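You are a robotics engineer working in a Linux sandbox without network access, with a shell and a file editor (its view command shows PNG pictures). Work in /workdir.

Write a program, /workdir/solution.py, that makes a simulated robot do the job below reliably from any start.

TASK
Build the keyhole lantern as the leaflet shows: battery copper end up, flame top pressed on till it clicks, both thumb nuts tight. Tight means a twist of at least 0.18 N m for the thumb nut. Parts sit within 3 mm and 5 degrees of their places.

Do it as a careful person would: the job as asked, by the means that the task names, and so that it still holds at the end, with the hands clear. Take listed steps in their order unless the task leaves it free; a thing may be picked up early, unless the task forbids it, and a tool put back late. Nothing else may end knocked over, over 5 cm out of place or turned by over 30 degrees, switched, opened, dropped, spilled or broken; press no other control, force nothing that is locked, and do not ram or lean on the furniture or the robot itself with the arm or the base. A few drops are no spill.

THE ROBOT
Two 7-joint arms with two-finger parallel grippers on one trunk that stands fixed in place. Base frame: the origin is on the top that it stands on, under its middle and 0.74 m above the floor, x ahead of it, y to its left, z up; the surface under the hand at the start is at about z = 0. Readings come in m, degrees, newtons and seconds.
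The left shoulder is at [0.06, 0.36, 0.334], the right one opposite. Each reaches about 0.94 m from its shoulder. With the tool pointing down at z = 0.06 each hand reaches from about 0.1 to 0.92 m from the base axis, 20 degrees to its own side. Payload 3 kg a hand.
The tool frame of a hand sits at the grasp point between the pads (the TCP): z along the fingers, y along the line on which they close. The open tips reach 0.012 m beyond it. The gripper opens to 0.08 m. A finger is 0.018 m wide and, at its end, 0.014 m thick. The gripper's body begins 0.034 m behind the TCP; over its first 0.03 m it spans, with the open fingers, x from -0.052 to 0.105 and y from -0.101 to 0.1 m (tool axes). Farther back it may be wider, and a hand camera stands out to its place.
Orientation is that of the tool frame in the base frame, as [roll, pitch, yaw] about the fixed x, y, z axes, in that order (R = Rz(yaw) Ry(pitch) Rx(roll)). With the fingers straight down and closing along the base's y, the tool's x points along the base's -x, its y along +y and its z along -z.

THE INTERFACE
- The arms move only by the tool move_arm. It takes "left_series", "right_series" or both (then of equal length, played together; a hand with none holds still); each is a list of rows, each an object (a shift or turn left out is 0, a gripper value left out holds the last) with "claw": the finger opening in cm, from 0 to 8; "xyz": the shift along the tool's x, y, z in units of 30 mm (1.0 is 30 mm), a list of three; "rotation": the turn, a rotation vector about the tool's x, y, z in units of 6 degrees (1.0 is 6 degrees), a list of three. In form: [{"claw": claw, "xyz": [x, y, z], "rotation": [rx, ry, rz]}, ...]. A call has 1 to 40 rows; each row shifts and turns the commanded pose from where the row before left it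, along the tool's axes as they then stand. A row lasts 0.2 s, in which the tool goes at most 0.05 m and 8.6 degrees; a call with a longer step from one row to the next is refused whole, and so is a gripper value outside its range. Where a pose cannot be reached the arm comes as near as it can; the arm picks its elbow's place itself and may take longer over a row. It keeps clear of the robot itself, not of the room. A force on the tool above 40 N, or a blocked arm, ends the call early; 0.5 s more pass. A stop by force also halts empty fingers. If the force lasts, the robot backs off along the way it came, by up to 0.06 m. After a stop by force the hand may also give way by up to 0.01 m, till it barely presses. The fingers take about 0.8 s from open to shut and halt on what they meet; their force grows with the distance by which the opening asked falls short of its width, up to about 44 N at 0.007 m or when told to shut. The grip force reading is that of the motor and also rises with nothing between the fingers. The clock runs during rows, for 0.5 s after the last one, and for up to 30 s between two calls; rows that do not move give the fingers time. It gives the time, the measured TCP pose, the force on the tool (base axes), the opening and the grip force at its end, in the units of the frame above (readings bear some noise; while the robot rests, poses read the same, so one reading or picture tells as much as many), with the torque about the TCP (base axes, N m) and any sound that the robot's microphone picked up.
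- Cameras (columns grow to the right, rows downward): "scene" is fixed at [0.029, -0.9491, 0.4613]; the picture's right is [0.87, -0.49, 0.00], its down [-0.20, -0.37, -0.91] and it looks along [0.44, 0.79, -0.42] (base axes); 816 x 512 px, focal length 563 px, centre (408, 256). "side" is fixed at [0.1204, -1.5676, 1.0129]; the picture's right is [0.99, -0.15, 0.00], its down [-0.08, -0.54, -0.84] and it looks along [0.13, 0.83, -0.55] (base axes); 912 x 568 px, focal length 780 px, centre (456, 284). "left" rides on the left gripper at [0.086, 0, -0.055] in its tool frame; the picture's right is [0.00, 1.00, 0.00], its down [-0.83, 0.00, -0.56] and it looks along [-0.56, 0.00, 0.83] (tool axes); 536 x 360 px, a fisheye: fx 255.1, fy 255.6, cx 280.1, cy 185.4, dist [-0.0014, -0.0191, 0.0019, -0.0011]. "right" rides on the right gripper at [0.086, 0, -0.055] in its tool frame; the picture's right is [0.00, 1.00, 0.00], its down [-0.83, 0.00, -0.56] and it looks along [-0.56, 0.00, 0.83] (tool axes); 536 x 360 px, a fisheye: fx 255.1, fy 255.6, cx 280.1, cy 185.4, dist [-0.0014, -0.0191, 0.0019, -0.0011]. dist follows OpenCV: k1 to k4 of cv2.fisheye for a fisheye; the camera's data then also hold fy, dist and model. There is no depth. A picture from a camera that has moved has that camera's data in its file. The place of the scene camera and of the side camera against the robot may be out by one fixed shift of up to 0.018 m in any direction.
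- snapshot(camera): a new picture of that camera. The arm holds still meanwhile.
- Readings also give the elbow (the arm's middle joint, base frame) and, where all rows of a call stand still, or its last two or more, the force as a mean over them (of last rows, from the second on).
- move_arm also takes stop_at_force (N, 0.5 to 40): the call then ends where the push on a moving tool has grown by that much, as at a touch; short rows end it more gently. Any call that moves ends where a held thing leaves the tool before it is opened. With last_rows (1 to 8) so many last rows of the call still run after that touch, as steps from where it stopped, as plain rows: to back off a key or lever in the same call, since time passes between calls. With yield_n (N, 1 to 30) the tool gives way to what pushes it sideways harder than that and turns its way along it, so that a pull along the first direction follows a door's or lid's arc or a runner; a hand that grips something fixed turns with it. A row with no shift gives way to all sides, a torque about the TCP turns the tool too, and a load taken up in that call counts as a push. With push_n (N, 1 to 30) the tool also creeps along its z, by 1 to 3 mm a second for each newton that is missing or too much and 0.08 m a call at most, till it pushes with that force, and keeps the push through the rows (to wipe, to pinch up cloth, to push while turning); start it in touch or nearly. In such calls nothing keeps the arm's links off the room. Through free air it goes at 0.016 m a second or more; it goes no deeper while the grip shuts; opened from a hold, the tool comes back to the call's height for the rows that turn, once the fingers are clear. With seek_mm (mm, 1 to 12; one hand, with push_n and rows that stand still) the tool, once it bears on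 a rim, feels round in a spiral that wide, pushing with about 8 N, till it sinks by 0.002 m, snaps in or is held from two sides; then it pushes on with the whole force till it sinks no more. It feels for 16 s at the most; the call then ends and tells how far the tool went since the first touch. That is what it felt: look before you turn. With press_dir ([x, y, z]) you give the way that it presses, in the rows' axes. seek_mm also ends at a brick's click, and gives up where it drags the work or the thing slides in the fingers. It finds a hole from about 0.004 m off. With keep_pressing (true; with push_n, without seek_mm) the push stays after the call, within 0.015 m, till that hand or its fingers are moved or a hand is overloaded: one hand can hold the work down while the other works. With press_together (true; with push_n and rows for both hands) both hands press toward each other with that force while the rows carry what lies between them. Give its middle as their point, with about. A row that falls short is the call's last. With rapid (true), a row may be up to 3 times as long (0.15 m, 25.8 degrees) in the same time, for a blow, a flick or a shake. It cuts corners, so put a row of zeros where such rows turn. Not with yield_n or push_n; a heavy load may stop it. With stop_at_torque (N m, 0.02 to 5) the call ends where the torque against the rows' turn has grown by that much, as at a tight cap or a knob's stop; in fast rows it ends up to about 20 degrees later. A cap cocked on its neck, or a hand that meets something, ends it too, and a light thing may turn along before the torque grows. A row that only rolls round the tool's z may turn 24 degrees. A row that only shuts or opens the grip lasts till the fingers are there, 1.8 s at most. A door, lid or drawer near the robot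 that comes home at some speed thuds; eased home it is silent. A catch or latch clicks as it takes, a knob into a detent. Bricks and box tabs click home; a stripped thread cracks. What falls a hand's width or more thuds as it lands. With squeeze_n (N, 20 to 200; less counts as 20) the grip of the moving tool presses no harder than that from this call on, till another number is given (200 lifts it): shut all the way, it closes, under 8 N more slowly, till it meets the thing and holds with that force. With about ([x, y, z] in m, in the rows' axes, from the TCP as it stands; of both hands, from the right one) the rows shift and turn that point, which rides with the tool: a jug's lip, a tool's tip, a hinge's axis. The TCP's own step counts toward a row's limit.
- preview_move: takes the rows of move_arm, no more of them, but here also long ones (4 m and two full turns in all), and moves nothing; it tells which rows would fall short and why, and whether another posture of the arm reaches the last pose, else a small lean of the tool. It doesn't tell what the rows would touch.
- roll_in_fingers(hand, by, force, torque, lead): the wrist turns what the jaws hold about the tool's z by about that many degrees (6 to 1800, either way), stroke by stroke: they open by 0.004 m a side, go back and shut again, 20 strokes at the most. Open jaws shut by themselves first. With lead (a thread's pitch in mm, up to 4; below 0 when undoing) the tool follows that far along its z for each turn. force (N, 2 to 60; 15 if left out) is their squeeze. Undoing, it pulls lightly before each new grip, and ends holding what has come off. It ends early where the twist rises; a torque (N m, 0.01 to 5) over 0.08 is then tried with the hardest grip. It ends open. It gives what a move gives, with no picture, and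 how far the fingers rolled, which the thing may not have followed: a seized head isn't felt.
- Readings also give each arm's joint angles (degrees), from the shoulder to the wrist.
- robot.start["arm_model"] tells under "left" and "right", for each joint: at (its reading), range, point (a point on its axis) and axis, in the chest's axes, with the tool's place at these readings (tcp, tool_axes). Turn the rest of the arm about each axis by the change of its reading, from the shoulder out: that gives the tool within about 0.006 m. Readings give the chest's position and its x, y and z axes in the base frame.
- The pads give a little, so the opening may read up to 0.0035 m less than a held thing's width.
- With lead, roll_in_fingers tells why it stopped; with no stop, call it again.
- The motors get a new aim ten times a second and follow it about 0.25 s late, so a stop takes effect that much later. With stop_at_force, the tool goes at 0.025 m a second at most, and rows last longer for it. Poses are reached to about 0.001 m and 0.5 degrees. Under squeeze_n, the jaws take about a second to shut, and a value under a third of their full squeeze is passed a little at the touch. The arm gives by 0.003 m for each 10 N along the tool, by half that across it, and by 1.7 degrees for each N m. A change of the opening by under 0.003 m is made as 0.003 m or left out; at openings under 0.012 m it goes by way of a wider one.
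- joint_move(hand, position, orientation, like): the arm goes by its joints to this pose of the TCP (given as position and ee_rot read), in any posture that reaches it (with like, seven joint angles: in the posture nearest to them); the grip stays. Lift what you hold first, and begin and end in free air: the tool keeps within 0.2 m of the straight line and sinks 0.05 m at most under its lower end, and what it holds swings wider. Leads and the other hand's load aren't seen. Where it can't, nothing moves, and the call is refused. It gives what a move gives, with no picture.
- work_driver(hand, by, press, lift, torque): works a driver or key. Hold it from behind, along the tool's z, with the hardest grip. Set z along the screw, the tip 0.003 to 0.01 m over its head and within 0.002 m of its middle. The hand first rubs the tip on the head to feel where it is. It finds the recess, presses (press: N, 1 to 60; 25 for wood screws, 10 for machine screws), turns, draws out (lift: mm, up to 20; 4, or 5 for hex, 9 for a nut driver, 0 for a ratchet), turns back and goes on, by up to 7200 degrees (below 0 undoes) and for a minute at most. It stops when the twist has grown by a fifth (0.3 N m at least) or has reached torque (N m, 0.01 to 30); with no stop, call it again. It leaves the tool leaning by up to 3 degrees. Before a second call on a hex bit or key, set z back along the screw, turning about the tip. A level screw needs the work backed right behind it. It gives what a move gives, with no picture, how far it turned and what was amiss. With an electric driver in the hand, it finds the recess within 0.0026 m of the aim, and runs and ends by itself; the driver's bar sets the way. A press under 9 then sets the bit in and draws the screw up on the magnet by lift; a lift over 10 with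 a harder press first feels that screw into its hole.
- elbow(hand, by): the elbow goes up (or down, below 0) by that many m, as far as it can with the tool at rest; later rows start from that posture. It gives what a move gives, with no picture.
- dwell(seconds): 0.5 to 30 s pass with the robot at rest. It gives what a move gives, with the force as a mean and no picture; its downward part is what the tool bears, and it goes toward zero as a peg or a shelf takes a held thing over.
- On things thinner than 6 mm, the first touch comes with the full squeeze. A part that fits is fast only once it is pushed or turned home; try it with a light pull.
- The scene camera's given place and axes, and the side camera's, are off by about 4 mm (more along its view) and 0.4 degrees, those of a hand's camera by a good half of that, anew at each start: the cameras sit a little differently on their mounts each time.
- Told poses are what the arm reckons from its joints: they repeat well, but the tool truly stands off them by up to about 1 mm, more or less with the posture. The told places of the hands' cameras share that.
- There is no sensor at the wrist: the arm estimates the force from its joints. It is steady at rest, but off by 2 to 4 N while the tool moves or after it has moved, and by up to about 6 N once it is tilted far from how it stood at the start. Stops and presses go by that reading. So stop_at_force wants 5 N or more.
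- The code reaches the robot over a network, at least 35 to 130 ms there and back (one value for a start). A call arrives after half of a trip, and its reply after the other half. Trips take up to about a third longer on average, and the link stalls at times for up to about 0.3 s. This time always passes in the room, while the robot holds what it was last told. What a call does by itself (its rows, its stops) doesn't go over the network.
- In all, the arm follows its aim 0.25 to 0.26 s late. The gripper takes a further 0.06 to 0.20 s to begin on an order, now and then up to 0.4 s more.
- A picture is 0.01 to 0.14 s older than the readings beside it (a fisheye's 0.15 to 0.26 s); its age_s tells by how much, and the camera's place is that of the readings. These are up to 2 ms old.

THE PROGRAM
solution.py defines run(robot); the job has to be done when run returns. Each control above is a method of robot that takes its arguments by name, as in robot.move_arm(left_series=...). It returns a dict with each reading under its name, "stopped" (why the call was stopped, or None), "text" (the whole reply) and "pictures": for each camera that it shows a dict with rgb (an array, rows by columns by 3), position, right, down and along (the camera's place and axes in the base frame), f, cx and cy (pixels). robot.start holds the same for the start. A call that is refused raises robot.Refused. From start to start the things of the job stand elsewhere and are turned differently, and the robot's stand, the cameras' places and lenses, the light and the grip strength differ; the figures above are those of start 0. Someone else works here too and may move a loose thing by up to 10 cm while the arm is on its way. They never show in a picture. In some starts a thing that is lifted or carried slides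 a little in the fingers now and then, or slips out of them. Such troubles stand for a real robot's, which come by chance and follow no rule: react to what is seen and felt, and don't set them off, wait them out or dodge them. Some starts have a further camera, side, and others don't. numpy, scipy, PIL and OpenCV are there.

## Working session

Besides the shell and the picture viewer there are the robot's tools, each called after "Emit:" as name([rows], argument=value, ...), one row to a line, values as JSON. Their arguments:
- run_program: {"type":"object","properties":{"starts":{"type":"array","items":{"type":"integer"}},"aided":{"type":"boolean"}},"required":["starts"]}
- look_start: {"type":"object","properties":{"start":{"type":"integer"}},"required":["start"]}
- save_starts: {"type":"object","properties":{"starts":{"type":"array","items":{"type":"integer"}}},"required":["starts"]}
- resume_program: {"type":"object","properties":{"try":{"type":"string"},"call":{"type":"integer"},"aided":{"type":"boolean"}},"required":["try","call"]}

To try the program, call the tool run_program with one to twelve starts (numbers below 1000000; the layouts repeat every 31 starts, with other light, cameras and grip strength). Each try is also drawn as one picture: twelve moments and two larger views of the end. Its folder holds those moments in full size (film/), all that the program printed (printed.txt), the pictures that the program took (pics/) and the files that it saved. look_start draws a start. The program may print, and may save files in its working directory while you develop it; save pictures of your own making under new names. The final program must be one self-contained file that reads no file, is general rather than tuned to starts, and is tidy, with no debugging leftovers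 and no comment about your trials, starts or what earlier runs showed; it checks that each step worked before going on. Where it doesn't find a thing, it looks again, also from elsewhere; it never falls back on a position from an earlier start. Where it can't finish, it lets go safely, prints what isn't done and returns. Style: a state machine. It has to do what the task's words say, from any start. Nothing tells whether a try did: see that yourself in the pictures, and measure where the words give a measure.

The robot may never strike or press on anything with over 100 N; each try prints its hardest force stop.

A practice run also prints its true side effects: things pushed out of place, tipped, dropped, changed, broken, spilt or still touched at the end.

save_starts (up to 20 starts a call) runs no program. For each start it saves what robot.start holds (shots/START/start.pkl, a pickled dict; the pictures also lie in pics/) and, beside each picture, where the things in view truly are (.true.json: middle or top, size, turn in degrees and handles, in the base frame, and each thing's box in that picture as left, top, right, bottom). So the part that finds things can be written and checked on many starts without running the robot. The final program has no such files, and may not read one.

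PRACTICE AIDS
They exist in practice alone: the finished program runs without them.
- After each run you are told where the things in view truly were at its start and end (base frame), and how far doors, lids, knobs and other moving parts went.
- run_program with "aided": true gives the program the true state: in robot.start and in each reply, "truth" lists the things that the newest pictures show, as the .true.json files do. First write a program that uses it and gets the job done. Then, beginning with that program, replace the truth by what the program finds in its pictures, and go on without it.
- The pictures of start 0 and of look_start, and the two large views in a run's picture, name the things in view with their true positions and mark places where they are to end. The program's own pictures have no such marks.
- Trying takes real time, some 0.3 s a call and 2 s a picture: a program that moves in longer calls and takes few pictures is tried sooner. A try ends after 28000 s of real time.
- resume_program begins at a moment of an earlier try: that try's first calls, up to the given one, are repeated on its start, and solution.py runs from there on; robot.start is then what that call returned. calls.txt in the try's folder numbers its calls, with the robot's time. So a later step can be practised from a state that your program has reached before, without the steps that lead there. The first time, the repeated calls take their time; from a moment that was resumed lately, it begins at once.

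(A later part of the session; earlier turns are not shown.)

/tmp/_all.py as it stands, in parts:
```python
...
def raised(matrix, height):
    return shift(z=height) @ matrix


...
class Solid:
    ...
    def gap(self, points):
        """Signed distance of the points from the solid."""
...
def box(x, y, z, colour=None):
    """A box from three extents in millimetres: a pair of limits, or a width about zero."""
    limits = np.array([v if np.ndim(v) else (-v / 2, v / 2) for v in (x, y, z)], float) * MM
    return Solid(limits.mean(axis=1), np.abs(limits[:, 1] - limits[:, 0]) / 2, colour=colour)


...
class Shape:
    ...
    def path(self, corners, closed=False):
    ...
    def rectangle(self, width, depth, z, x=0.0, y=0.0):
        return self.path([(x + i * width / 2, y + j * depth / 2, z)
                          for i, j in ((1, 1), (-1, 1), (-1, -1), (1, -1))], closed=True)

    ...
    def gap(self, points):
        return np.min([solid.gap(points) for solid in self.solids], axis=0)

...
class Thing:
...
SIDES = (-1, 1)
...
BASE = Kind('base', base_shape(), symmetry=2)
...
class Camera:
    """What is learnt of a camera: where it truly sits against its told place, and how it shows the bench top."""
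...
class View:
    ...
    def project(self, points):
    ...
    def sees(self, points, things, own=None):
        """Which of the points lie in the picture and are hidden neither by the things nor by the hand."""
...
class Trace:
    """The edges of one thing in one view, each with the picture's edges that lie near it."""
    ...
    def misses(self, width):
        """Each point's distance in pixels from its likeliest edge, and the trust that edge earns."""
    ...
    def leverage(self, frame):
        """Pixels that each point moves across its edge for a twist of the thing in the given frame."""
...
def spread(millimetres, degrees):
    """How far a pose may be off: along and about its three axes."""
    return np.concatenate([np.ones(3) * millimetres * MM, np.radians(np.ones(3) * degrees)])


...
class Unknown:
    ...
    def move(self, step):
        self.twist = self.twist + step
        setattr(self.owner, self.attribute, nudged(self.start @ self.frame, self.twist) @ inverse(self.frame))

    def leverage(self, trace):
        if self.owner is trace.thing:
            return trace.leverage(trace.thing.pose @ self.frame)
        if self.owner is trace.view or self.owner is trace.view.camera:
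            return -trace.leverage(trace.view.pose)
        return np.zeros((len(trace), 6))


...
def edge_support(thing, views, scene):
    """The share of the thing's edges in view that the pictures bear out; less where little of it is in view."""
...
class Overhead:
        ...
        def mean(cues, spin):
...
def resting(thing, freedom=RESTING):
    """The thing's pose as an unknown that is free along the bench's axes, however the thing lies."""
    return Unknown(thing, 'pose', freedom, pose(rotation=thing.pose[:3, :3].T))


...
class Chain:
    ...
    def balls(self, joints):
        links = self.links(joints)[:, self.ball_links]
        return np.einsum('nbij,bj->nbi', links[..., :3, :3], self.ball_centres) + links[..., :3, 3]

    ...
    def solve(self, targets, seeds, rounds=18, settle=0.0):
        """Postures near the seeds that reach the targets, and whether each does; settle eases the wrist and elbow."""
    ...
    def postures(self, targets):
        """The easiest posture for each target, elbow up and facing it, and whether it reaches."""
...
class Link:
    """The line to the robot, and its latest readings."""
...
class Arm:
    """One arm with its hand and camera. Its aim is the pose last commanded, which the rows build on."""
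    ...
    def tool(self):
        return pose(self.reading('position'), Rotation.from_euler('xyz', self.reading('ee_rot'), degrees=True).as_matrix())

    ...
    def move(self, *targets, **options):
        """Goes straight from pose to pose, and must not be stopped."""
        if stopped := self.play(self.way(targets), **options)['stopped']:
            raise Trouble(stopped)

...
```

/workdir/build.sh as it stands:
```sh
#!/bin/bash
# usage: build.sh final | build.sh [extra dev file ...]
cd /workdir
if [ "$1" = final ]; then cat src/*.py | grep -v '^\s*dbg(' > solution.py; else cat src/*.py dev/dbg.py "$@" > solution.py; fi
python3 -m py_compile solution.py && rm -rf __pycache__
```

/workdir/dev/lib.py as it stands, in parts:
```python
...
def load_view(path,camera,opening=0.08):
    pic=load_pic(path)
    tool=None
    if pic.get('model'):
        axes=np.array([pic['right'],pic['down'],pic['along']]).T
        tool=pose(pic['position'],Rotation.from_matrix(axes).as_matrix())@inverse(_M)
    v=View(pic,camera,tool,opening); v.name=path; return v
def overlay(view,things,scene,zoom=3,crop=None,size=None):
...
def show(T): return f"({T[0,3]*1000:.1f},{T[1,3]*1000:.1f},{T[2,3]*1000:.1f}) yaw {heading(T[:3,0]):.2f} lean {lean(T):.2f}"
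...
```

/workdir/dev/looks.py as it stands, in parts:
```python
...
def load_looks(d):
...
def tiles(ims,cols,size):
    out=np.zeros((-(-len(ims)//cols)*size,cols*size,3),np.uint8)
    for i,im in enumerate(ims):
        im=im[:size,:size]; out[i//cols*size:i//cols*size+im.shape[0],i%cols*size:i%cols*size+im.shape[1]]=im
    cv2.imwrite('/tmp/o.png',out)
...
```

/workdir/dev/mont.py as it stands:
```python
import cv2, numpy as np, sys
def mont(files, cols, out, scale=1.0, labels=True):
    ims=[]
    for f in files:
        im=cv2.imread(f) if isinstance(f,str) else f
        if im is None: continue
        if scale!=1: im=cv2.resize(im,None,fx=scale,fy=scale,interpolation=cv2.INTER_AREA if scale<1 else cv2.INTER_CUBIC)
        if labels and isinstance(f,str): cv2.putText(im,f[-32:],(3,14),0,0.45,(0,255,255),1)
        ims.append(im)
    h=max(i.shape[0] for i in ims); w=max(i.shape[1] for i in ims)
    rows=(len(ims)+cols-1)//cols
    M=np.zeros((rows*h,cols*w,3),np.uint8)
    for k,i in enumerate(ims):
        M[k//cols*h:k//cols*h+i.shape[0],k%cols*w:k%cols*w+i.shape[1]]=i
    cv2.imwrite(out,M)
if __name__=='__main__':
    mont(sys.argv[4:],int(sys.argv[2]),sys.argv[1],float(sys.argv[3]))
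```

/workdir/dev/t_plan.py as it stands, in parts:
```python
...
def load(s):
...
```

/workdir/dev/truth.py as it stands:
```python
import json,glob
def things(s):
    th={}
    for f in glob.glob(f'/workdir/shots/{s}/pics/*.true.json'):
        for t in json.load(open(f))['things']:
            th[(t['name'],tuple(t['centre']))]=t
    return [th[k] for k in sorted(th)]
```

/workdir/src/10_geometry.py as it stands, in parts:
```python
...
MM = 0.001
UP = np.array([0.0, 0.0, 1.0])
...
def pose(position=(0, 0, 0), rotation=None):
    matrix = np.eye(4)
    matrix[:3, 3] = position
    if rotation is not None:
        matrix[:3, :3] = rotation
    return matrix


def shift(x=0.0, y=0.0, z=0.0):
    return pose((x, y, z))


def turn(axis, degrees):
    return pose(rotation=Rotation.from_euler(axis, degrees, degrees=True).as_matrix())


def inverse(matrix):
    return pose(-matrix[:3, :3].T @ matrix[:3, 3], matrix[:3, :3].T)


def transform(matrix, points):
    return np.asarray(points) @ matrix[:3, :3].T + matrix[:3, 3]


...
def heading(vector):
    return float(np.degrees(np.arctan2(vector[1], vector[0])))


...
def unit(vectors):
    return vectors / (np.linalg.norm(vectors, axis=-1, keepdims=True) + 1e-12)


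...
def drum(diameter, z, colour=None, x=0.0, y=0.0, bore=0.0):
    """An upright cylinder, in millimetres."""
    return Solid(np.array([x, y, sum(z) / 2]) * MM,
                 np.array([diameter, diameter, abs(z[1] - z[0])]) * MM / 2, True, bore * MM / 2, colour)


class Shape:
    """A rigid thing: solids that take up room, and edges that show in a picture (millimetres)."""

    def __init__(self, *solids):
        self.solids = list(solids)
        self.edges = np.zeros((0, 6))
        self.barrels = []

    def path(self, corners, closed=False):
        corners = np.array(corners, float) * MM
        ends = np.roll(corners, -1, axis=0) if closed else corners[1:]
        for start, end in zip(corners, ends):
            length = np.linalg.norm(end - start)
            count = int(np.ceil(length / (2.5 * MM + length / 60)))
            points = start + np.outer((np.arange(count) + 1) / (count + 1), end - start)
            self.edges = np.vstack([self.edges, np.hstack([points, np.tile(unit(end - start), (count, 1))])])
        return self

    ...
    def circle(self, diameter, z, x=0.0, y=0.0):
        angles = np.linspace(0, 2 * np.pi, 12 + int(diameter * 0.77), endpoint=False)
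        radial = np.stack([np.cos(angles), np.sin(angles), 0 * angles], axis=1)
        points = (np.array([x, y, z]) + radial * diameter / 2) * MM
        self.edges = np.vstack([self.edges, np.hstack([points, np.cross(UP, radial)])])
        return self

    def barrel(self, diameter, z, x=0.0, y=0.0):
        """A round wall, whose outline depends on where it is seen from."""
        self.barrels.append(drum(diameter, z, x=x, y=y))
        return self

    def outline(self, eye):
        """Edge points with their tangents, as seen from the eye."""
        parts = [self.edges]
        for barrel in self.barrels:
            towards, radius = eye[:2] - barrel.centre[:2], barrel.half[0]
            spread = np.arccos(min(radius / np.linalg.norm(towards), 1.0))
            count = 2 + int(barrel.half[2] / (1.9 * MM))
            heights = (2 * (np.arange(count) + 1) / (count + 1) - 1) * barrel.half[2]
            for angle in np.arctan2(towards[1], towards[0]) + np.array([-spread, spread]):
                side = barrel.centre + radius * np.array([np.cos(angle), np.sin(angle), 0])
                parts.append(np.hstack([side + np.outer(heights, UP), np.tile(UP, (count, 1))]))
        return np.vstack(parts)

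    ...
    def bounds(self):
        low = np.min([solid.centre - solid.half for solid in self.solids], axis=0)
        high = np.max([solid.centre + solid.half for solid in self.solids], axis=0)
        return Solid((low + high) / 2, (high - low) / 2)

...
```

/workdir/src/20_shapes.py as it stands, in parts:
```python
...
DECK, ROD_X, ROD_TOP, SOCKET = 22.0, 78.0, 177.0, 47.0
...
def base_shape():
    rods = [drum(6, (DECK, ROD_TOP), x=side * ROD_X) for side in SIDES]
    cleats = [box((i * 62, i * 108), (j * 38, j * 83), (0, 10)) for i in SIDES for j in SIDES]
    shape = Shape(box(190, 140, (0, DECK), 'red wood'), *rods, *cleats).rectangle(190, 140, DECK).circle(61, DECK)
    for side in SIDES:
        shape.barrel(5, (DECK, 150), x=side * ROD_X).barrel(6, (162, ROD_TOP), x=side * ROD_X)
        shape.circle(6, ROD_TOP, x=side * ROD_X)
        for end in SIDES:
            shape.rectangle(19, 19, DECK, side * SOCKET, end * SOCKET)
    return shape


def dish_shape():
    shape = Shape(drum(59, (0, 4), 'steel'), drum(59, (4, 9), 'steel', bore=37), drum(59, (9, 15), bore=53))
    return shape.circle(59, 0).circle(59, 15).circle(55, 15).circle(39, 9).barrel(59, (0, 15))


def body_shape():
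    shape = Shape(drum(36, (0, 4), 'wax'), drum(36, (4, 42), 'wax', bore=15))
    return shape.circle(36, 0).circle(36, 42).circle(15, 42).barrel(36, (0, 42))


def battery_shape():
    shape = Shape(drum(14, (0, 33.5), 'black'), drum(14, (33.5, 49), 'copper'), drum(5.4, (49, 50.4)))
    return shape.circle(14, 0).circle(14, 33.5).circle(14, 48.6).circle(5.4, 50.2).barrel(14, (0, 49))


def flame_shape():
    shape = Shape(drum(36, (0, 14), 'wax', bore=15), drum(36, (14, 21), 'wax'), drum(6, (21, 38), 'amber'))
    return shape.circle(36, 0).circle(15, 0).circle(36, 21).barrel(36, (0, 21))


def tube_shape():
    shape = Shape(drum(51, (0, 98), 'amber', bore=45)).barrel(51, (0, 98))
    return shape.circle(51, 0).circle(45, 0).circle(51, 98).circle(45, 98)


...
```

View /tmp/o.png

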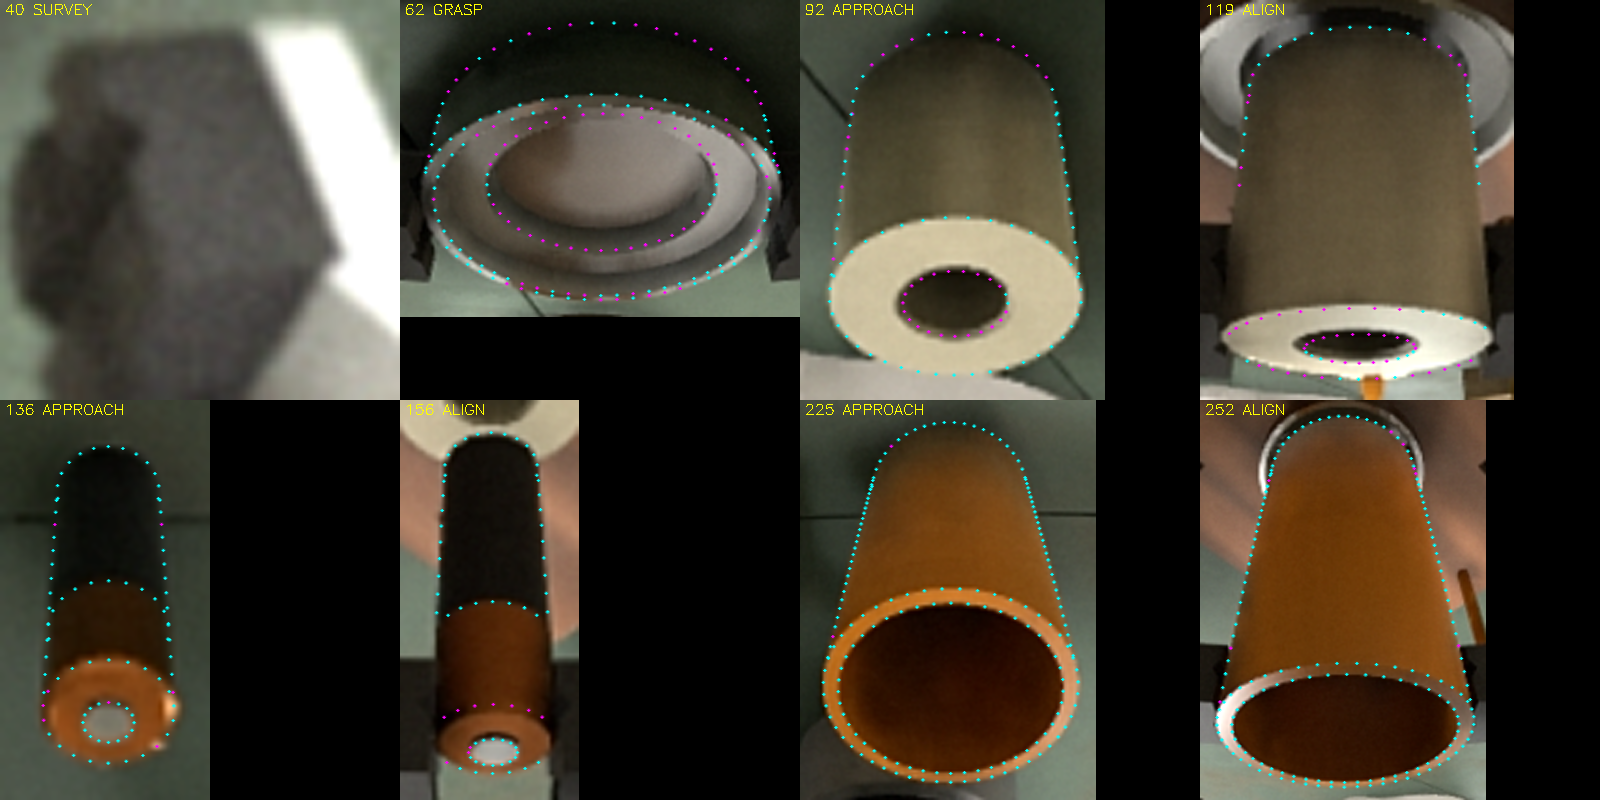

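```bash
cd /workdir && python3 - <<'E'
def sub(path, old, new, count=1):
    s=open(path).read(); assert old in s, (path, old); open(path,'w').write(s.replace(old,new,count))
sub('src/10_geometry.py','''        """A round wall, whose outline depends on where it is seen from."""
        self.barrels.append(drum(diameter, z, x=x, y=y))
        return self
''','''        """A round wall, or with two diameters a cone, whose outline depends on where it is seen from."""
        self.barrels.append((np.ones(2) * diameter * MM / 2, np.multiply(z, MM), np.array([x, y, 0]) * MM))
        return self
''')
s=open('src/10_geometry.py').read()
a=s.index("        for barrel in self.barrels:"); b=s.index("        return np.vstack(parts)")
s=s[:a]+'''        for radii, heights, centre in self.barrels:
            towards = (eye - centre)[:2]
            radius_at_eye = radii[0] + (radii[1] - radii[0]) * (eye[2] - heights[0]) / (heights[1] - heights[0])
            apart = np.arccos(np.clip(radius_at_eye / np.linalg.norm(towards), -1, 1))
            count = 2 + int((heights[1] - heights[0]) / (3.8 * MM))
            for angle in np.arctan2(towards[1], towards[0]) + np.array([-apart, apart]):
                low, high = centre + np.outer(radii, [np.cos(angle), np.sin(angle), 0]) + np.outer(heights, UP)
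                parts.append(line(low, high, count))
'''+s[b:]
s=s.replace('''            length = np.linalg.norm(end - start)
            count = int(np.ceil(length / (2.5 * MM + length / 60)))
            points = start + np.outer((np.arange(count) + 1) / (count + 1), end - start)
            self.edges = np.vstack([self.edges, np.hstack([points, np.tile(unit(end - start), (count, 1))])])
''','''            length = np.linalg.norm(end - start)
            self.edges = np.vstack([self.edges, line(start, end, int(np.ceil(length / (2.5 * MM + length / 60))))])
''')
s=s.replace('''class Shape:
''','''def line(start, end, count):
    """Points between start and end, each with the line's direction."""
    points = start + np.outer((np.arange(count) + 1) / (count + 1), end - start)
    return np.hstack([points, np.tile(unit(end - start), (count, 1))])


class Shape:
''')
open('src/10_geometry.py','w').write(s)
E
cat >> dev/looks.py <<'E'
def refit(items,builder,dims,free,freedom=spread((1.5,1.5,0.6),(0.15,0.15,0.7)),rounds=(4,3,2,2,2),sigma=1.5):
    """items: (thing, view, scene); every item has a pose of its own."""
    dims=dict(dims); d0=dict(dims)
    items=[(copy(t),v,[o for o in sc if o is not t]) for t,v,sc in items]
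    us=[resting(t,freedom) for t,_,_ in items]
    for reach in rounds:
        for inner in range(2):
            sh=builder(**dims); alt=[builder(**{**dims,k:dims[k]+1e-4}) for k in free]
            S=np.eye(len(free))/sigma**2; b=-np.array([dims[k]-d0[k] for k in free])/sigma**2; parts=[]
            for (th,v,sc),u in zip(items,us):
                th.shape=sh; t=Trace(th,v,sc,reach)
                if not len(t): continue
                width=reach*0.5; m,tr=t.misses(width); w=tr/(1+(m/(0.6*width))**2)**2
                eye=transform(inverse(th.pose),v.pose[:3,3]); g=t.leverage(th.pose)[:,:3]; o=sh.outline(eye)
                B=np.array([(((a.outline(eye)-o)[t.shown,:3]*g).sum(1)/1e-4 if len(a.outline(eye))==len(o) else 0*g[:,0]) for a in alt]).T
                A=u.leverage(t); K=np.diag(u.spread**-2.)
                Haa=A.T@(A*w[:,None])+K; Hab=A.T@(B*w[:,None]); ba=A.T@(w*m)-K@u.twist
                S+=B.T@(B*w[:,None])-Hab.T@np.linalg.solve(Haa,Hab); b+=B.T@(w*m)-Hab.T@np.linalg.solve(Haa,ba); parts.append((u,Haa,Hab,ba))
            step=np.linalg.solve(S,b)
            for u,Haa,Hab,ba in parts: u.move(np.linalg.solve(Haa,ba-Hab@step))
            for k,s in zip(free,step): dims[k]+=s
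    sh=builder(**dims)
    for t,_,_ in items: t.shape=sh
    print(' '.join(f'{k}={dims[k]:.2f}({s:.2f})' for k,s in zip(free,np.sqrt(np.diag(np.linalg.inv(S))))),'| support',np.mean([edge_support(t,[v],sc) for t,v,sc in items]).round(2),'n',len(items),'dz',np.mean([u.twist[2]*1000 for u in us]).round(2))
    return dims,items
def items_of(recs,name,near=0.2,upright=True):
    out=[]
    for r in recs:
        for t in r['scene'].values():
            c=transform(t.pose,t.shape.bounds.centre)
            if t.kind.name==name and np.linalg.norm(c-r['view'].pose[:3,3])<near and r['view'].sees(t.points(),list(r['scene'].values()),own=t).mean()>0.15:
                t=r['scene'][next(k for k,o in r['scene'].items() if o is t)]
                if upright: t.pose=shift(*t.pose[:3,3])@turn('z',heading(t.pose[:3,0]))
                out.append((t,r['view'],list(r['scene'].values())))
    return out
def show_items(items,size=320,margin=8,gain=1.3):
    ims=[]
    for t,v,sc in items:
        keep=v.rgb; v.rgb=np.clip(keep*gain,0,255); ims.append(overlay(v,[t],sc,crop=margin,size=size)); v.rgb=keep
    return ims
E
cat > dev/t_dims.py <<'E'
exec(open('/workdir/dev/looks.py').read())
recs,cams=load_looks('runs/012_start6'); recs=[r for r in recs if r['state']!='SURVEY']
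def dish(d=59,h=15,di=53,ds=39,hs=9,dw=37,hw=4,dt=58,ds2=53):
    sh=Shape(drum(d,(0,4)),drum(d,(4,hs),bore=37),drum(d,(hs,h),bore=min(di,ds2)))
    return sh.circle(d,0.5).circle(d,h).circle(di,h).circle(ds,hs).circle(ds2,hs).circle(dw,4).barrel(d,(0,h))
def body(d=36,h=42,b=16.5,z0=0.5): return Shape(drum(d,(0,4)),drum(d,(4,h),bore=15)).circle(d,z0).circle(d,h).circle(b,h).barrel(d,(0,42))
def batt(d=14,h=49,c=33.5,dp=5.4,hp=50.5,z0=0.3): return Shape(drum(d,(0,h)),drum(dp,(h,hp))).circle(d,z0).circle(d,c).circle(d,h).circle(dp,hp).barrel(d,(0,49))
def flame(d=36,h=20,c=1,f0=4,f1=9,z1=27,f2=1.5,z2=40,z0=0.3,hc=19):
    return Shape(drum(d,(0,h)),drum(3,(h,38))).circle(d,z0).circle(d,hc).circle(d-2*c,h).barrel(d,(0,19)).barrel((f0,f1),(20.5,z1)).barrel((f1,f2),(z1,z2))
def tube(d=51,h=98,b=45,z0=0.3): return Shape(drum(d,(0,h),bore=b)).barrel(d,(0,98)).circle(d,z0).circle(d,h).circle(b,h)
import inspect
ims=[]
def go(name,f,free,rs=recs,pick=(0,3),**kw):
    d={k:p.default for k,p in inspect.signature(f).parameters.items()}
    print(name,end=': '); d,it=refit(items_of(rs,name,**kw),f,d,free); ims.extend(show_items([it[i] for i in pick]))
if __name__=='__main__':
    go('dish',dish,['d','h','di','ds','hs','dw','ds2'],[r for r in recs if r['call']<100])
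    go('candle body',body,['d','h','b'],[r for r in recs if r['call']<165])
    go('battery',batt,['d','h','c','dp','hp'],[r for r in recs if r['call']<205])
    go('flame top',flame,['d','h','c','hc','f0','f1','z1','f2'],[r for r in recs if r['call']<215])
    go('amber tube',tube,['d','h','b'])
    tiles(ims,5,320)
E
python3 dev/t_dims.py
```

```text
dish: d=59.00(0.18) h=15.01(0.14) di=54.95(0.18) ds=38.60(0.14) hs=9.88(0.16) dw=36.63(0.28) ds2=52.84(0.22) | support 0.71 n 7 dz -0.01
candle body: d=36.33(0.11) h=41.50(0.14) b=16.79(0.13) | support 0.78 n 9 dz 0.07
battery: d=14.02(0.10) h=48.52(0.20) c=33.65(0.20) dp=5.08(0.11) hp=50.40(0.19) | support 0.78 n 8 dz -0.02
flame top: d=36.22(0.14) h=20.07(0.14) c=-0.02(0.05) hc=19.96(0.14) f0=5.75(0.45) f1=11.23(0.21) z1=26.61(0.32) f2=2.97(0.25) | support 0.69 n 9 dz 0.09
amber tube: d=51.37(0.15) h=97.62(0.22) b=45.07(0.15) | support 0.89 n 6 dz 0.05
```

View /tmp/o.png

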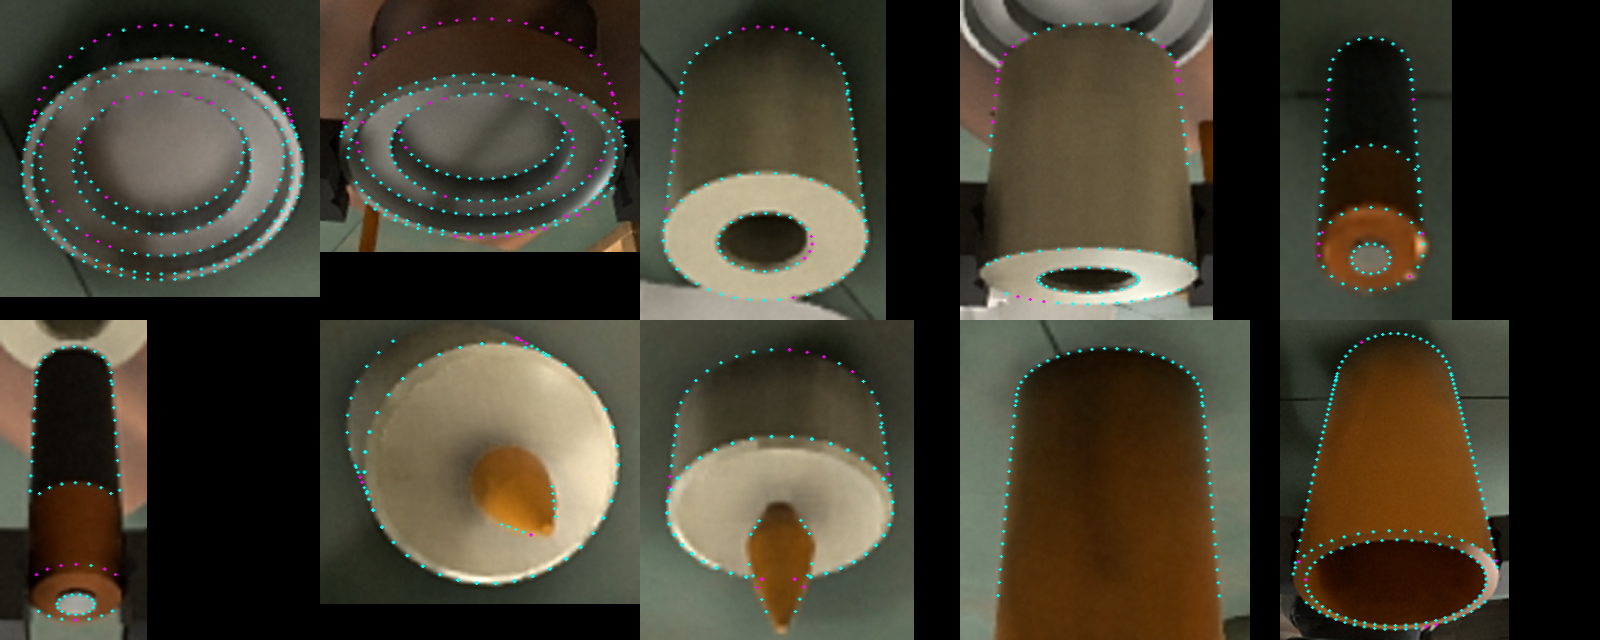

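```bash
cd /workdir && cat > /tmp/t.py <<'E'
import sys; exec(open('/workdir/dev/t_dims.py').read().split("if __name__")[0])
def flame(d=36,h=20,f0=5,f1=11,z1=26.6,f2=8.5,z2=32,f3=2):
    return Shape(drum(d,(0,21)),drum(3,(21,38))).circle(d,0.3).circle(d,h).barrel(d,(0,19)).barrel((f0,f1),(21.5,z1)).barrel((f1,f2),(z1,z2)).barrel((f2,f3),(z2,39.5))
go('flame top',flame,['d','h','f0','f1','z1','f2','f3'],[r for r in recs if r['call']<215],pick=(3,))
def base(L=190,W=140,h=22,so=47,sw=19,rx=78,rd=5,td=6,top=177,rec=61,z0=0):
    sh=Shape(box(L,W,(0,h)),*[drum(5,(h,top-0.5),x=s*rx) for s in SIDES]).rectangle(L,W,h).circle(rec,h)
    for s in SIDES:
        sh.barrel(rd,(23,150),x=s*rx).barrel(td,(162,176),x=s*rx).circle(td,top,x=s*rx)
        sh.path([(-55,s*W/2,z0),(55,s*W/2,z0)]).path([(s*L/2,-30,z0),(s*L/2,30,z0)])
        for e in SIDES: sh.rectangle(sw,sw,h,s*so,e*so)
    return sh
d={k:p.default for k,p in inspect.signature(base).parameters.items()}
d,it=refit(items_of(recs,'base',near=0.3),base,d,['L','W','h','so','sw','rx','rd','td','top','rec'])
big=show_items([it[3],it[12],it[-3]],640,4,1.4)
tiles(big,3,640)
E
python3 /tmp/t.py
```

```text
flame top: d=36.37(0.15) h=19.65(0.11) f0=6.68(0.40) f1=10.75(0.23) z1=25.54(0.35) f2=8.50(0.24) f3=2.69(0.28) | support 0.76 n 9 dz 0.23
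L=190.27(0.26) W=140.25(0.19) h=21.86(0.14) so=47.07(0.06) sw=18.62(0.04) rx=78.24(0.11) rd=5.50(0.02) td=5.96(0.17) top=177.00(0.29) rec=60.53(0.11) | support 0.86 n 22 dz 0.1
```

View /tmp/o.png

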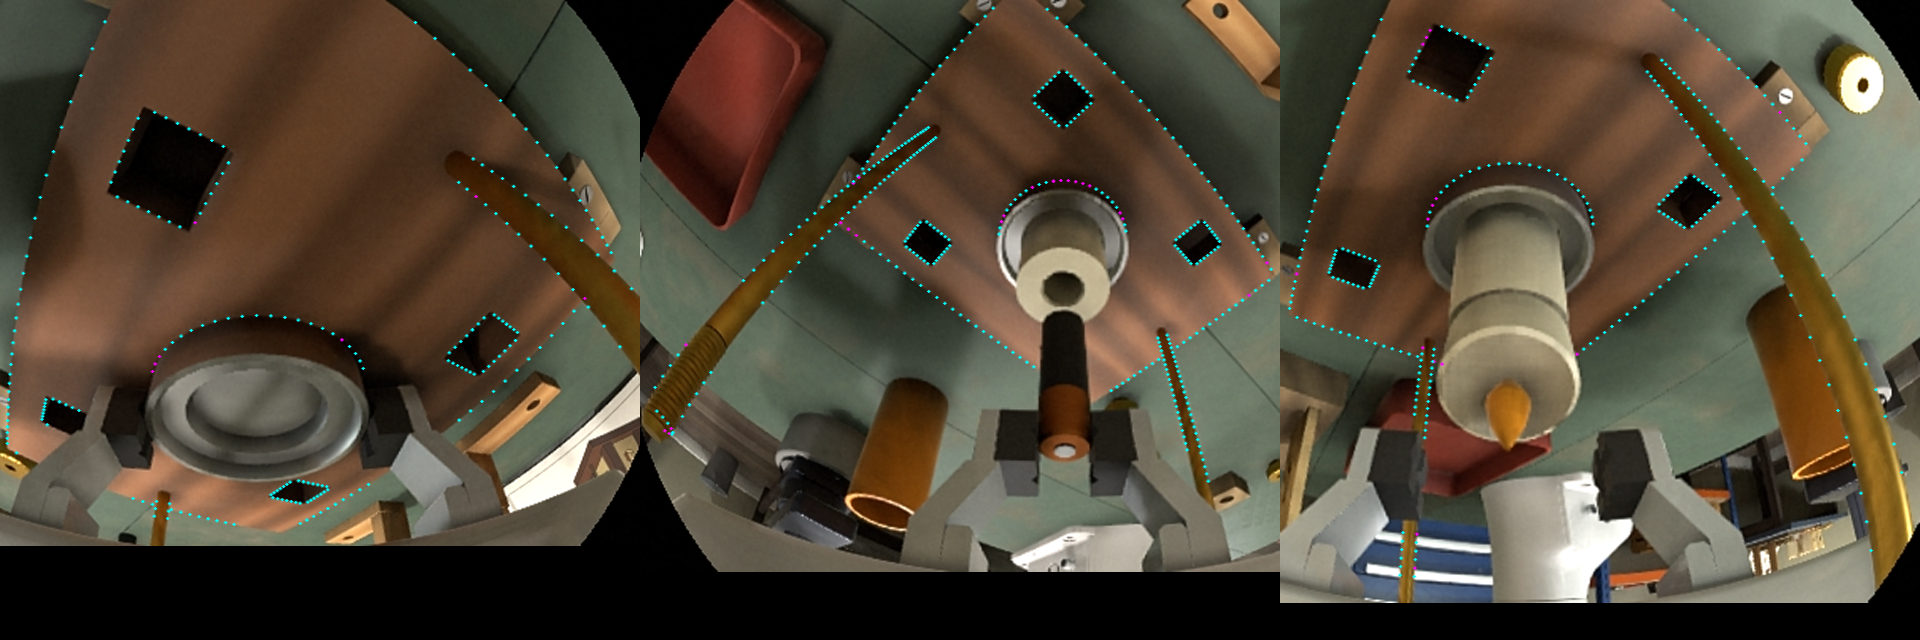

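```bash
cd /workdir && python3 - <<'E'
def sub(path, old, new, count=1):
    s=open(path).read(); assert old in s, (path, old); open(path,'w').write(s.replace(old,new,count))
p='src/20_shapes.py'
sub(p,".circle(61, DECK)",".circle(60.5, DECK)")
sub(p,"shape.barrel(5, (DECK, 150)","shape.barrel(5.5, (DECK, 150)")
sub(p,"shape.rectangle(19, 19, DECK,","shape.rectangle(18.6, 18.6, DECK,")
sub(p,"rods = [drum(6, (DECK, ROD_TOP)","rods = [drum(5.5, (DECK, ROD_TOP)")
sub(p,'''drum(59, (4, 9), 'steel', bore=37), drum(59, (9, 15), bore=53))
    return shape.circle(59, 0).circle(59, 15).circle(55, 15).circle(39, 9).barrel(59, (0, 15))''','''drum(59, (4, 9.9), 'steel', bore=37), drum(59, (9.9, 15), bore=53))
    for diameter, z in ((59, 0.5), (59, 15), (55, 15), (52.8, 9.9), (38.6, 9.9), (36.6, 4)):
        shape.circle(diameter, z)
    return shape.barrel(59, (0, 15))''')
sub(p,'''drum(36, (4, 42), 'wax', bore=15))
    return shape.circle(36, 0).circle(36, 42).circle(15, 42).barrel(36, (0, 42))''','''drum(36, (4, 41.6), 'wax', bore=15))
    return shape.circle(36.2, 0.5).circle(36.3, 41.6).circle(16.8, 41.6).barrel(36.2, (0, 42))''')
sub(p,'''drum(14, (33.5, 49), 'copper'), drum(5.4, (49, 50.4)))
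    return shape.circle(14, 0).circle(14, 33.5).circle(14, 48.6).circle(5.4, 50.2).barrel(14, (0, 49))''','''drum(14, (33.5, 48.6), 'copper'), drum(5, (48.6, 50.4)))
    return shape.circle(14, 0.3).circle(14, 33.6).circle(14, 48.6).circle(5.1, 50.4).barrel(14, (0, 49))''')
sub(p,'''drum(36, (14, 21), 'wax'), drum(6, (21, 38), 'amber'))
    return shape.circle(36, 0).circle(15, 0).circle(36, 21).barrel(36, (0, 21))''','''drum(36, (14, 20), 'wax'), drum(5, (20, 34), 'amber'), drum(2, (34, 40)))
    shape.circle(36.2, 0.3).circle(15, 0).circle(36.3, 19.8).barrel(36.2, (0, 19))
    return shape.barrel((6.7, 10.8), (21.5, 25.6)).barrel((10.8, 8.5), (25.6, 32)).barrel((8.5, 2.7), (32, 39.5))''')
sub(p,'''drum(51, (0, 98), 'amber', bore=45)).barrel(51, (0, 98))
    return shape.circle(51, 0).circle(45, 0).circle(51, 98).circle(45, 98)''','''drum(51.2, (0, 97.7), 'amber', bore=45)).barrel(51.3, (0, 98))
    return shape.circle(51.3, 0.3).circle(45, 0).circle(51.3, 97.7).circle(45, 97.7)''')
E
cat > dev/x_lean.py <<'E'
def run(robot):
    import pickle
    pickle.dump({k: v for k, v in robot.start.items() if k != 'pictures'}, open('state.pkl', 'wb'))
    robot.snapshot(camera='scene'); robot.snapshot(camera='side')
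E
./build.sh dev/x_lean.py; grep '\] stock' runs/011_start3/log.txt | cut -c1-1500; grep fixtures runs/011_start3/log.txt
```

```text
[40 52s] stock [('base', '(340.6,135.2,0.9) yaw 76.5 lean 0.0'), ('rack', '(511.4,382.8,-0.1) yaw -109.3 lean 0.0'), ('panel', '(434.0,351.8,7.8) yaw -109.7 lean 0.0'), ('panel', '(513.0,324.1,7.8) yaw -109.8 lean 0.0'), ('panel', '(473.4,338.0,7.8) yaw -109.5 lean 0.0'), ('panel', '(552.6,309.9,7.8) yaw -109.5 lean 0.0'), ('post', '(481.8,418.7,11.8) yaw -109.7 lean 0.0'), ('post', '(557.1,392.1,11.8) yaw -109.9 lean 0.0'), ('post', '(501.5,475.0,11.8) yaw -110.2 lean 0.0'), ('post', '(577.1,448.6,11.9) yaw -110.5 lean 0.0'), ('roof', '(376.0,-101.7,-0.6) yaw 65.7 lean 0.0'), ('tray', '(333.4,385.3,-0.2) yaw 76.5 lean 0.0'), ('handle', '(251.2,178.9,0.1) yaw 76.2 lean 0.0'), ('amber tube', '(122.9,-244.7,0.1) yaw 0.0 lean 0.0'), ('dish', '(197.7,-31.2,-0.2) yaw -0.0 lean 0.0'), ('block', '(185.4,-158.7,-0.6) yaw 76.5 lean 0.0'), ('candle body', '(82.2,-152.6,-0.4) yaw -0.0 lean 0.0'), ('flame top', '(472.3,42.1,-0.4) yaw -0.0 lean 0.0'), ('thumb nut', '(163.7,93.9,-0.3) yaw -0.0 lean 0.0'), ('thumb nut', '(275.3,-357.5,0.1) yaw 0.0 lean 0.0'), ('battery', '(244.6,-214.4,0.0) yaw 0.0 lean 0.0')]
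[40 52s] fixtures (554.9,82.1,-0.1) yaw -13.5 lean 0.0 0.75937442857928 (340.8,135.3,0.7) yaw 76.5 lean 0.0 0.7695569665964396
```

Emit:
resume_program(try="011_start3", call=304)

```text
start 3: the program ran to its end; ended at 398 s after 2 calls; force stops 0; side effects: ln flame is still touched; picture: runs/013_start3/film.png
truly, at the start (base frame, m): grooved post middle [0.502, 0.475, 0.084], turned -109.0 degrees; lantern panel middle [0.434, 0.351, 0.072], turned -109.0 degrees; grooved post middle [0.577, 0.449, 0.084], turned -109.0 degrees; lantern panel middle [0.474, 0.338, 0.072], turned -109.0 degrees; grooved post middle [0.482, 0.418, 0.084], turned -109.0 degrees; lantern panel middle [0.513, 0.324, 0.072], turned -109.0 degrees; grooved post middle [0.557, 0.392, 0.084], turned -109.0 degrees; lantern panel middle [0.553, 0.31, 0.072], turned -109.0 degrees; candle dish middle [0.198, -0.032, 0.008], turned -20.0 degrees; candle body middle [0.082, -0.153, 0.021], turned -150.0 degrees; battery middle [0.245, -0.214, 0.025], turned -159.0 degrees; amber tube middle [0.123, -0.245, 0.049], turned 26.0 degrees; lantern roof middle [0.377, -0.102, 0.015], turned -114.0 degrees; lantern handle middle [0.252, 0.179, 0.027], turned 76.0 degrees; flame top middle [0.472, 0.042, 0.02], turned 64.0 degrees; thumb nut middle [0.164, 0.094, 0.009], turned -153.0 degrees
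truly, at the end (base frame, m): grooved post middle [0.502, 0.475, 0.084], turned -109.0 degrees; lantern panel middle [0.434, 0.351, 0.072], turned -109.0 degrees; grooved post middle [0.577, 0.449, 0.084], turned -109.0 degrees; lantern panel middle [0.474, 0.338, 0.072], turned -109.0 degrees; grooved post middle [0.482, 0.418, 0.084], turned -109.0 degrees; lantern panel middle [0.513, 0.324, 0.072], turned -109.0 degrees; grooved post middle [0.557, 0.392, 0.084], turned -109.0 degrees; lantern panel middle [0.553, 0.31, 0.072], turned -109.0 degrees; candle dish middle [0.341, 0.134, 0.026], turned 162.0 degrees; candle body middle [0.341, 0.135, 0.043], turned 32.0 degrees; battery middle [0.341, 0.135, 0.051], turned -97.0 degrees; amber tube middle [0.123, -0.245, 0.049], turned 26.0 degrees; lantern roof middle [0.377, -0.102, 0.015], turned -114.0 degrees; lantern handle middle [0.519, -0.381, 0.027], turned 0.0 degrees; flame top middle [0.341, 0.135, 0.121], turned 20.0 degrees; thumb nut middle [0.164, 0.094, 0.009], turned -153.0 degrees
```

```bash
cd /workdir && awk '$2>=396 && $2<=408' runs/011_start3/calls.txt; wc -l runs/011_start3/calls.txt
```

```text
291 397.6 s move_arm
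292 398.7 s dwell
293 398.8 s snapshot
294 399.6 s move_arm
295 400.4 s move_arm
296 401.1 s move_arm
297 401.9 s move_arm
298 403.6 s move_arm
299 404.6 s dwell
300 404.7 s snapshot
301 407.3 s move_arm
408 runs/011_start3/calls.txt
```

Emit:
resume_program(try="011_start3", call=297)

```text
start 3: the program ran to its end; ended at 389 s after 2 calls; force stops 0; side effects: none; picture: runs/014_start3/film.png
truly, at the start (base frame, m): grooved post middle [0.502, 0.475, 0.084], turned -109.0 degrees; lantern panel middle [0.434, 0.351, 0.072], turned -109.0 degrees; grooved post middle [0.577, 0.449, 0.084], turned -109.0 degrees; lantern panel middle [0.474, 0.338, 0.072], turned -109.0 degrees; grooved post middle [0.482, 0.418, 0.084], turned -109.0 degrees; lantern panel middle [0.513, 0.324, 0.072], turned -109.0 degrees; grooved post middle [0.557, 0.392, 0.084], turned -109.0 degrees; lantern panel middle [0.553, 0.31, 0.072], turned -109.0 degrees; candle dish middle [0.198, -0.032, 0.008], turned -20.0 degrees; candle body middle [0.082, -0.153, 0.021], turned -150.0 degrees; battery middle [0.245, -0.214, 0.025], turned -159.0 degrees; amber tube middle [0.123, -0.245, 0.049], turned 26.0 degrees; lantern roof middle [0.377, -0.102, 0.015], turned -114.0 degrees; lantern handle middle [0.252, 0.179, 0.027], turned 76.0 degrees; flame top middle [0.472, 0.042, 0.02], turned 64.0 degrees; thumb nut middle [0.164, 0.094, 0.009], turned -153.0 degrees
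truly, at the end (base frame, m): grooved post middle [0.502, 0.475, 0.084], turned -109.0 degrees; lantern panel middle [0.434, 0.351, 0.072], turned -109.0 degrees; grooved post middle [0.577, 0.449, 0.084], turned -109.0 degrees; lantern panel middle [0.474, 0.338, 0.072], turned -109.0 degrees; grooved post middle [0.482, 0.418, 0.084], turned -109.0 degrees; lantern panel middle [0.513, 0.324, 0.072], turned -109.0 degrees; grooved post middle [0.557, 0.392, 0.084], turned -109.0 degrees; lantern panel middle [0.553, 0.31, 0.072], turned -109.0 degrees; candle dish middle [0.341, 0.134, 0.026], turned 162.0 degrees; candle body middle [0.341, 0.135, 0.043], turned 32.0 degrees; battery middle [0.341, 0.135, 0.051], turned -97.0 degrees; amber tube middle [0.123, -0.245, 0.049], turned 26.0 degrees; lantern roof middle [0.377, -0.102, 0.015], turned -114.0 degrees; lantern handle middle [0.519, -0.381, 0.027], turned 0.0 degrees; flame top middle [0.472, 0.042, 0.02], turned 64.0 degrees; thumb nut middle [0.164, 0.094, 0.009], turned -153.0 degrees
```

```bash
cd /workdir && cat > /tmp/t.py <<'E'
exec(open('/workdir/dev/lib.py').read())
import pickle
st=pickle.load(open('runs/014_start3/state.pkl','rb'))
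class R: start=st
link=Link(R); arm=Arm(link,'left')
print(arm.joints, show(arm.tool), st['left_elbow'])
base=Thing(BASE.shape,shift(0.3406,0.1352)@turn('z',76.5))
B=arm.chain.balls(arm.joints)[0]
for l,c,r in zip(arm.chain.ball_links,B,arm.chain.ball_radii):
    if l>=5: print(l,np.round(c*1000),r,round((base.gap(c[None])[0]-r)*1000))
q,_=arm.chain.postures(raised(arm.tool,0.24)[None]); q2,_=arm.chain.solve(arm.tool[None],q,rounds=7); print(q.round(1),q2.round(1))
ims=[]
for n in ('scene','side'):
    f=sorted(glob.glob(f'runs/014_start3/pics/*{n}.png'))[-1]; v=load_view(f,Camera()); im=cv2.imread(f)
    z=3; c=v.project(np.array([0.38,0.08,0.2])).astype(int); x0,y0=max(c[0]-130,0),max(c[1]-130,0)
    im=cv2.resize(im[y0:y0+260,x0:x0+260],None,fx=z,fy=z,interpolation=cv2.INTER_CUBIC)
    for l,c,r in zip(arm.chain.ball_links,B,arm.chain.ball_radii):
        if l in(5,6):
            p=(v.project(c)-[x0,y0])*z; d=transform(inverse(v.pose),c)[2]
            cv2.circle(im,tuple(p.astype(int)),int(r/d*v.focal[0]*z),(0,255,255) if l==5 else (255,0,255),1)
    ims.append(im)
cv2.imwrite('/tmp/o.png',np.hstack(ims))
E
python3 /tmp/t.py
```

```text
[ 30.5  31.7   5.8 130.4  -9.2  18.8  29.3] (470.5,44.2,12.4) yaw 165.10 lean 179.37 [0.2591, 0.2331, 0.5599]
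5 [329. 184. 562.] 0.06 327
5 [342. 170. 506.] 0.06 271
5 [363. 164. 449.] 0.06 215
5 [404. 180. 391.] 0.05 171
5 [435. 184. 334.] 0.042 134
5 [455. 178. 277.] 0.042 99
5 [465. 162. 220.] 0.055 67
5 [437. 133. 221.] 0.055 61
6 [409. 104. 221.] 0.054 51
6 [441.  74. 220.] 0.052 72
6 [472.  43. 220.] 0.05 104
7 [471.  44.  23.] 0.055 11
7 [455. -19. 103.] 0.055 59
7 [488. 106. 103.] 0.055 59
7 [403.  61.  89.] 0.055 12
[[ 37.6   0.9   0.  129.8   0.1  49.9  22.6]] [[ 37.6  31.5   0.  130.5   0.1  18.6  22.6]]
```

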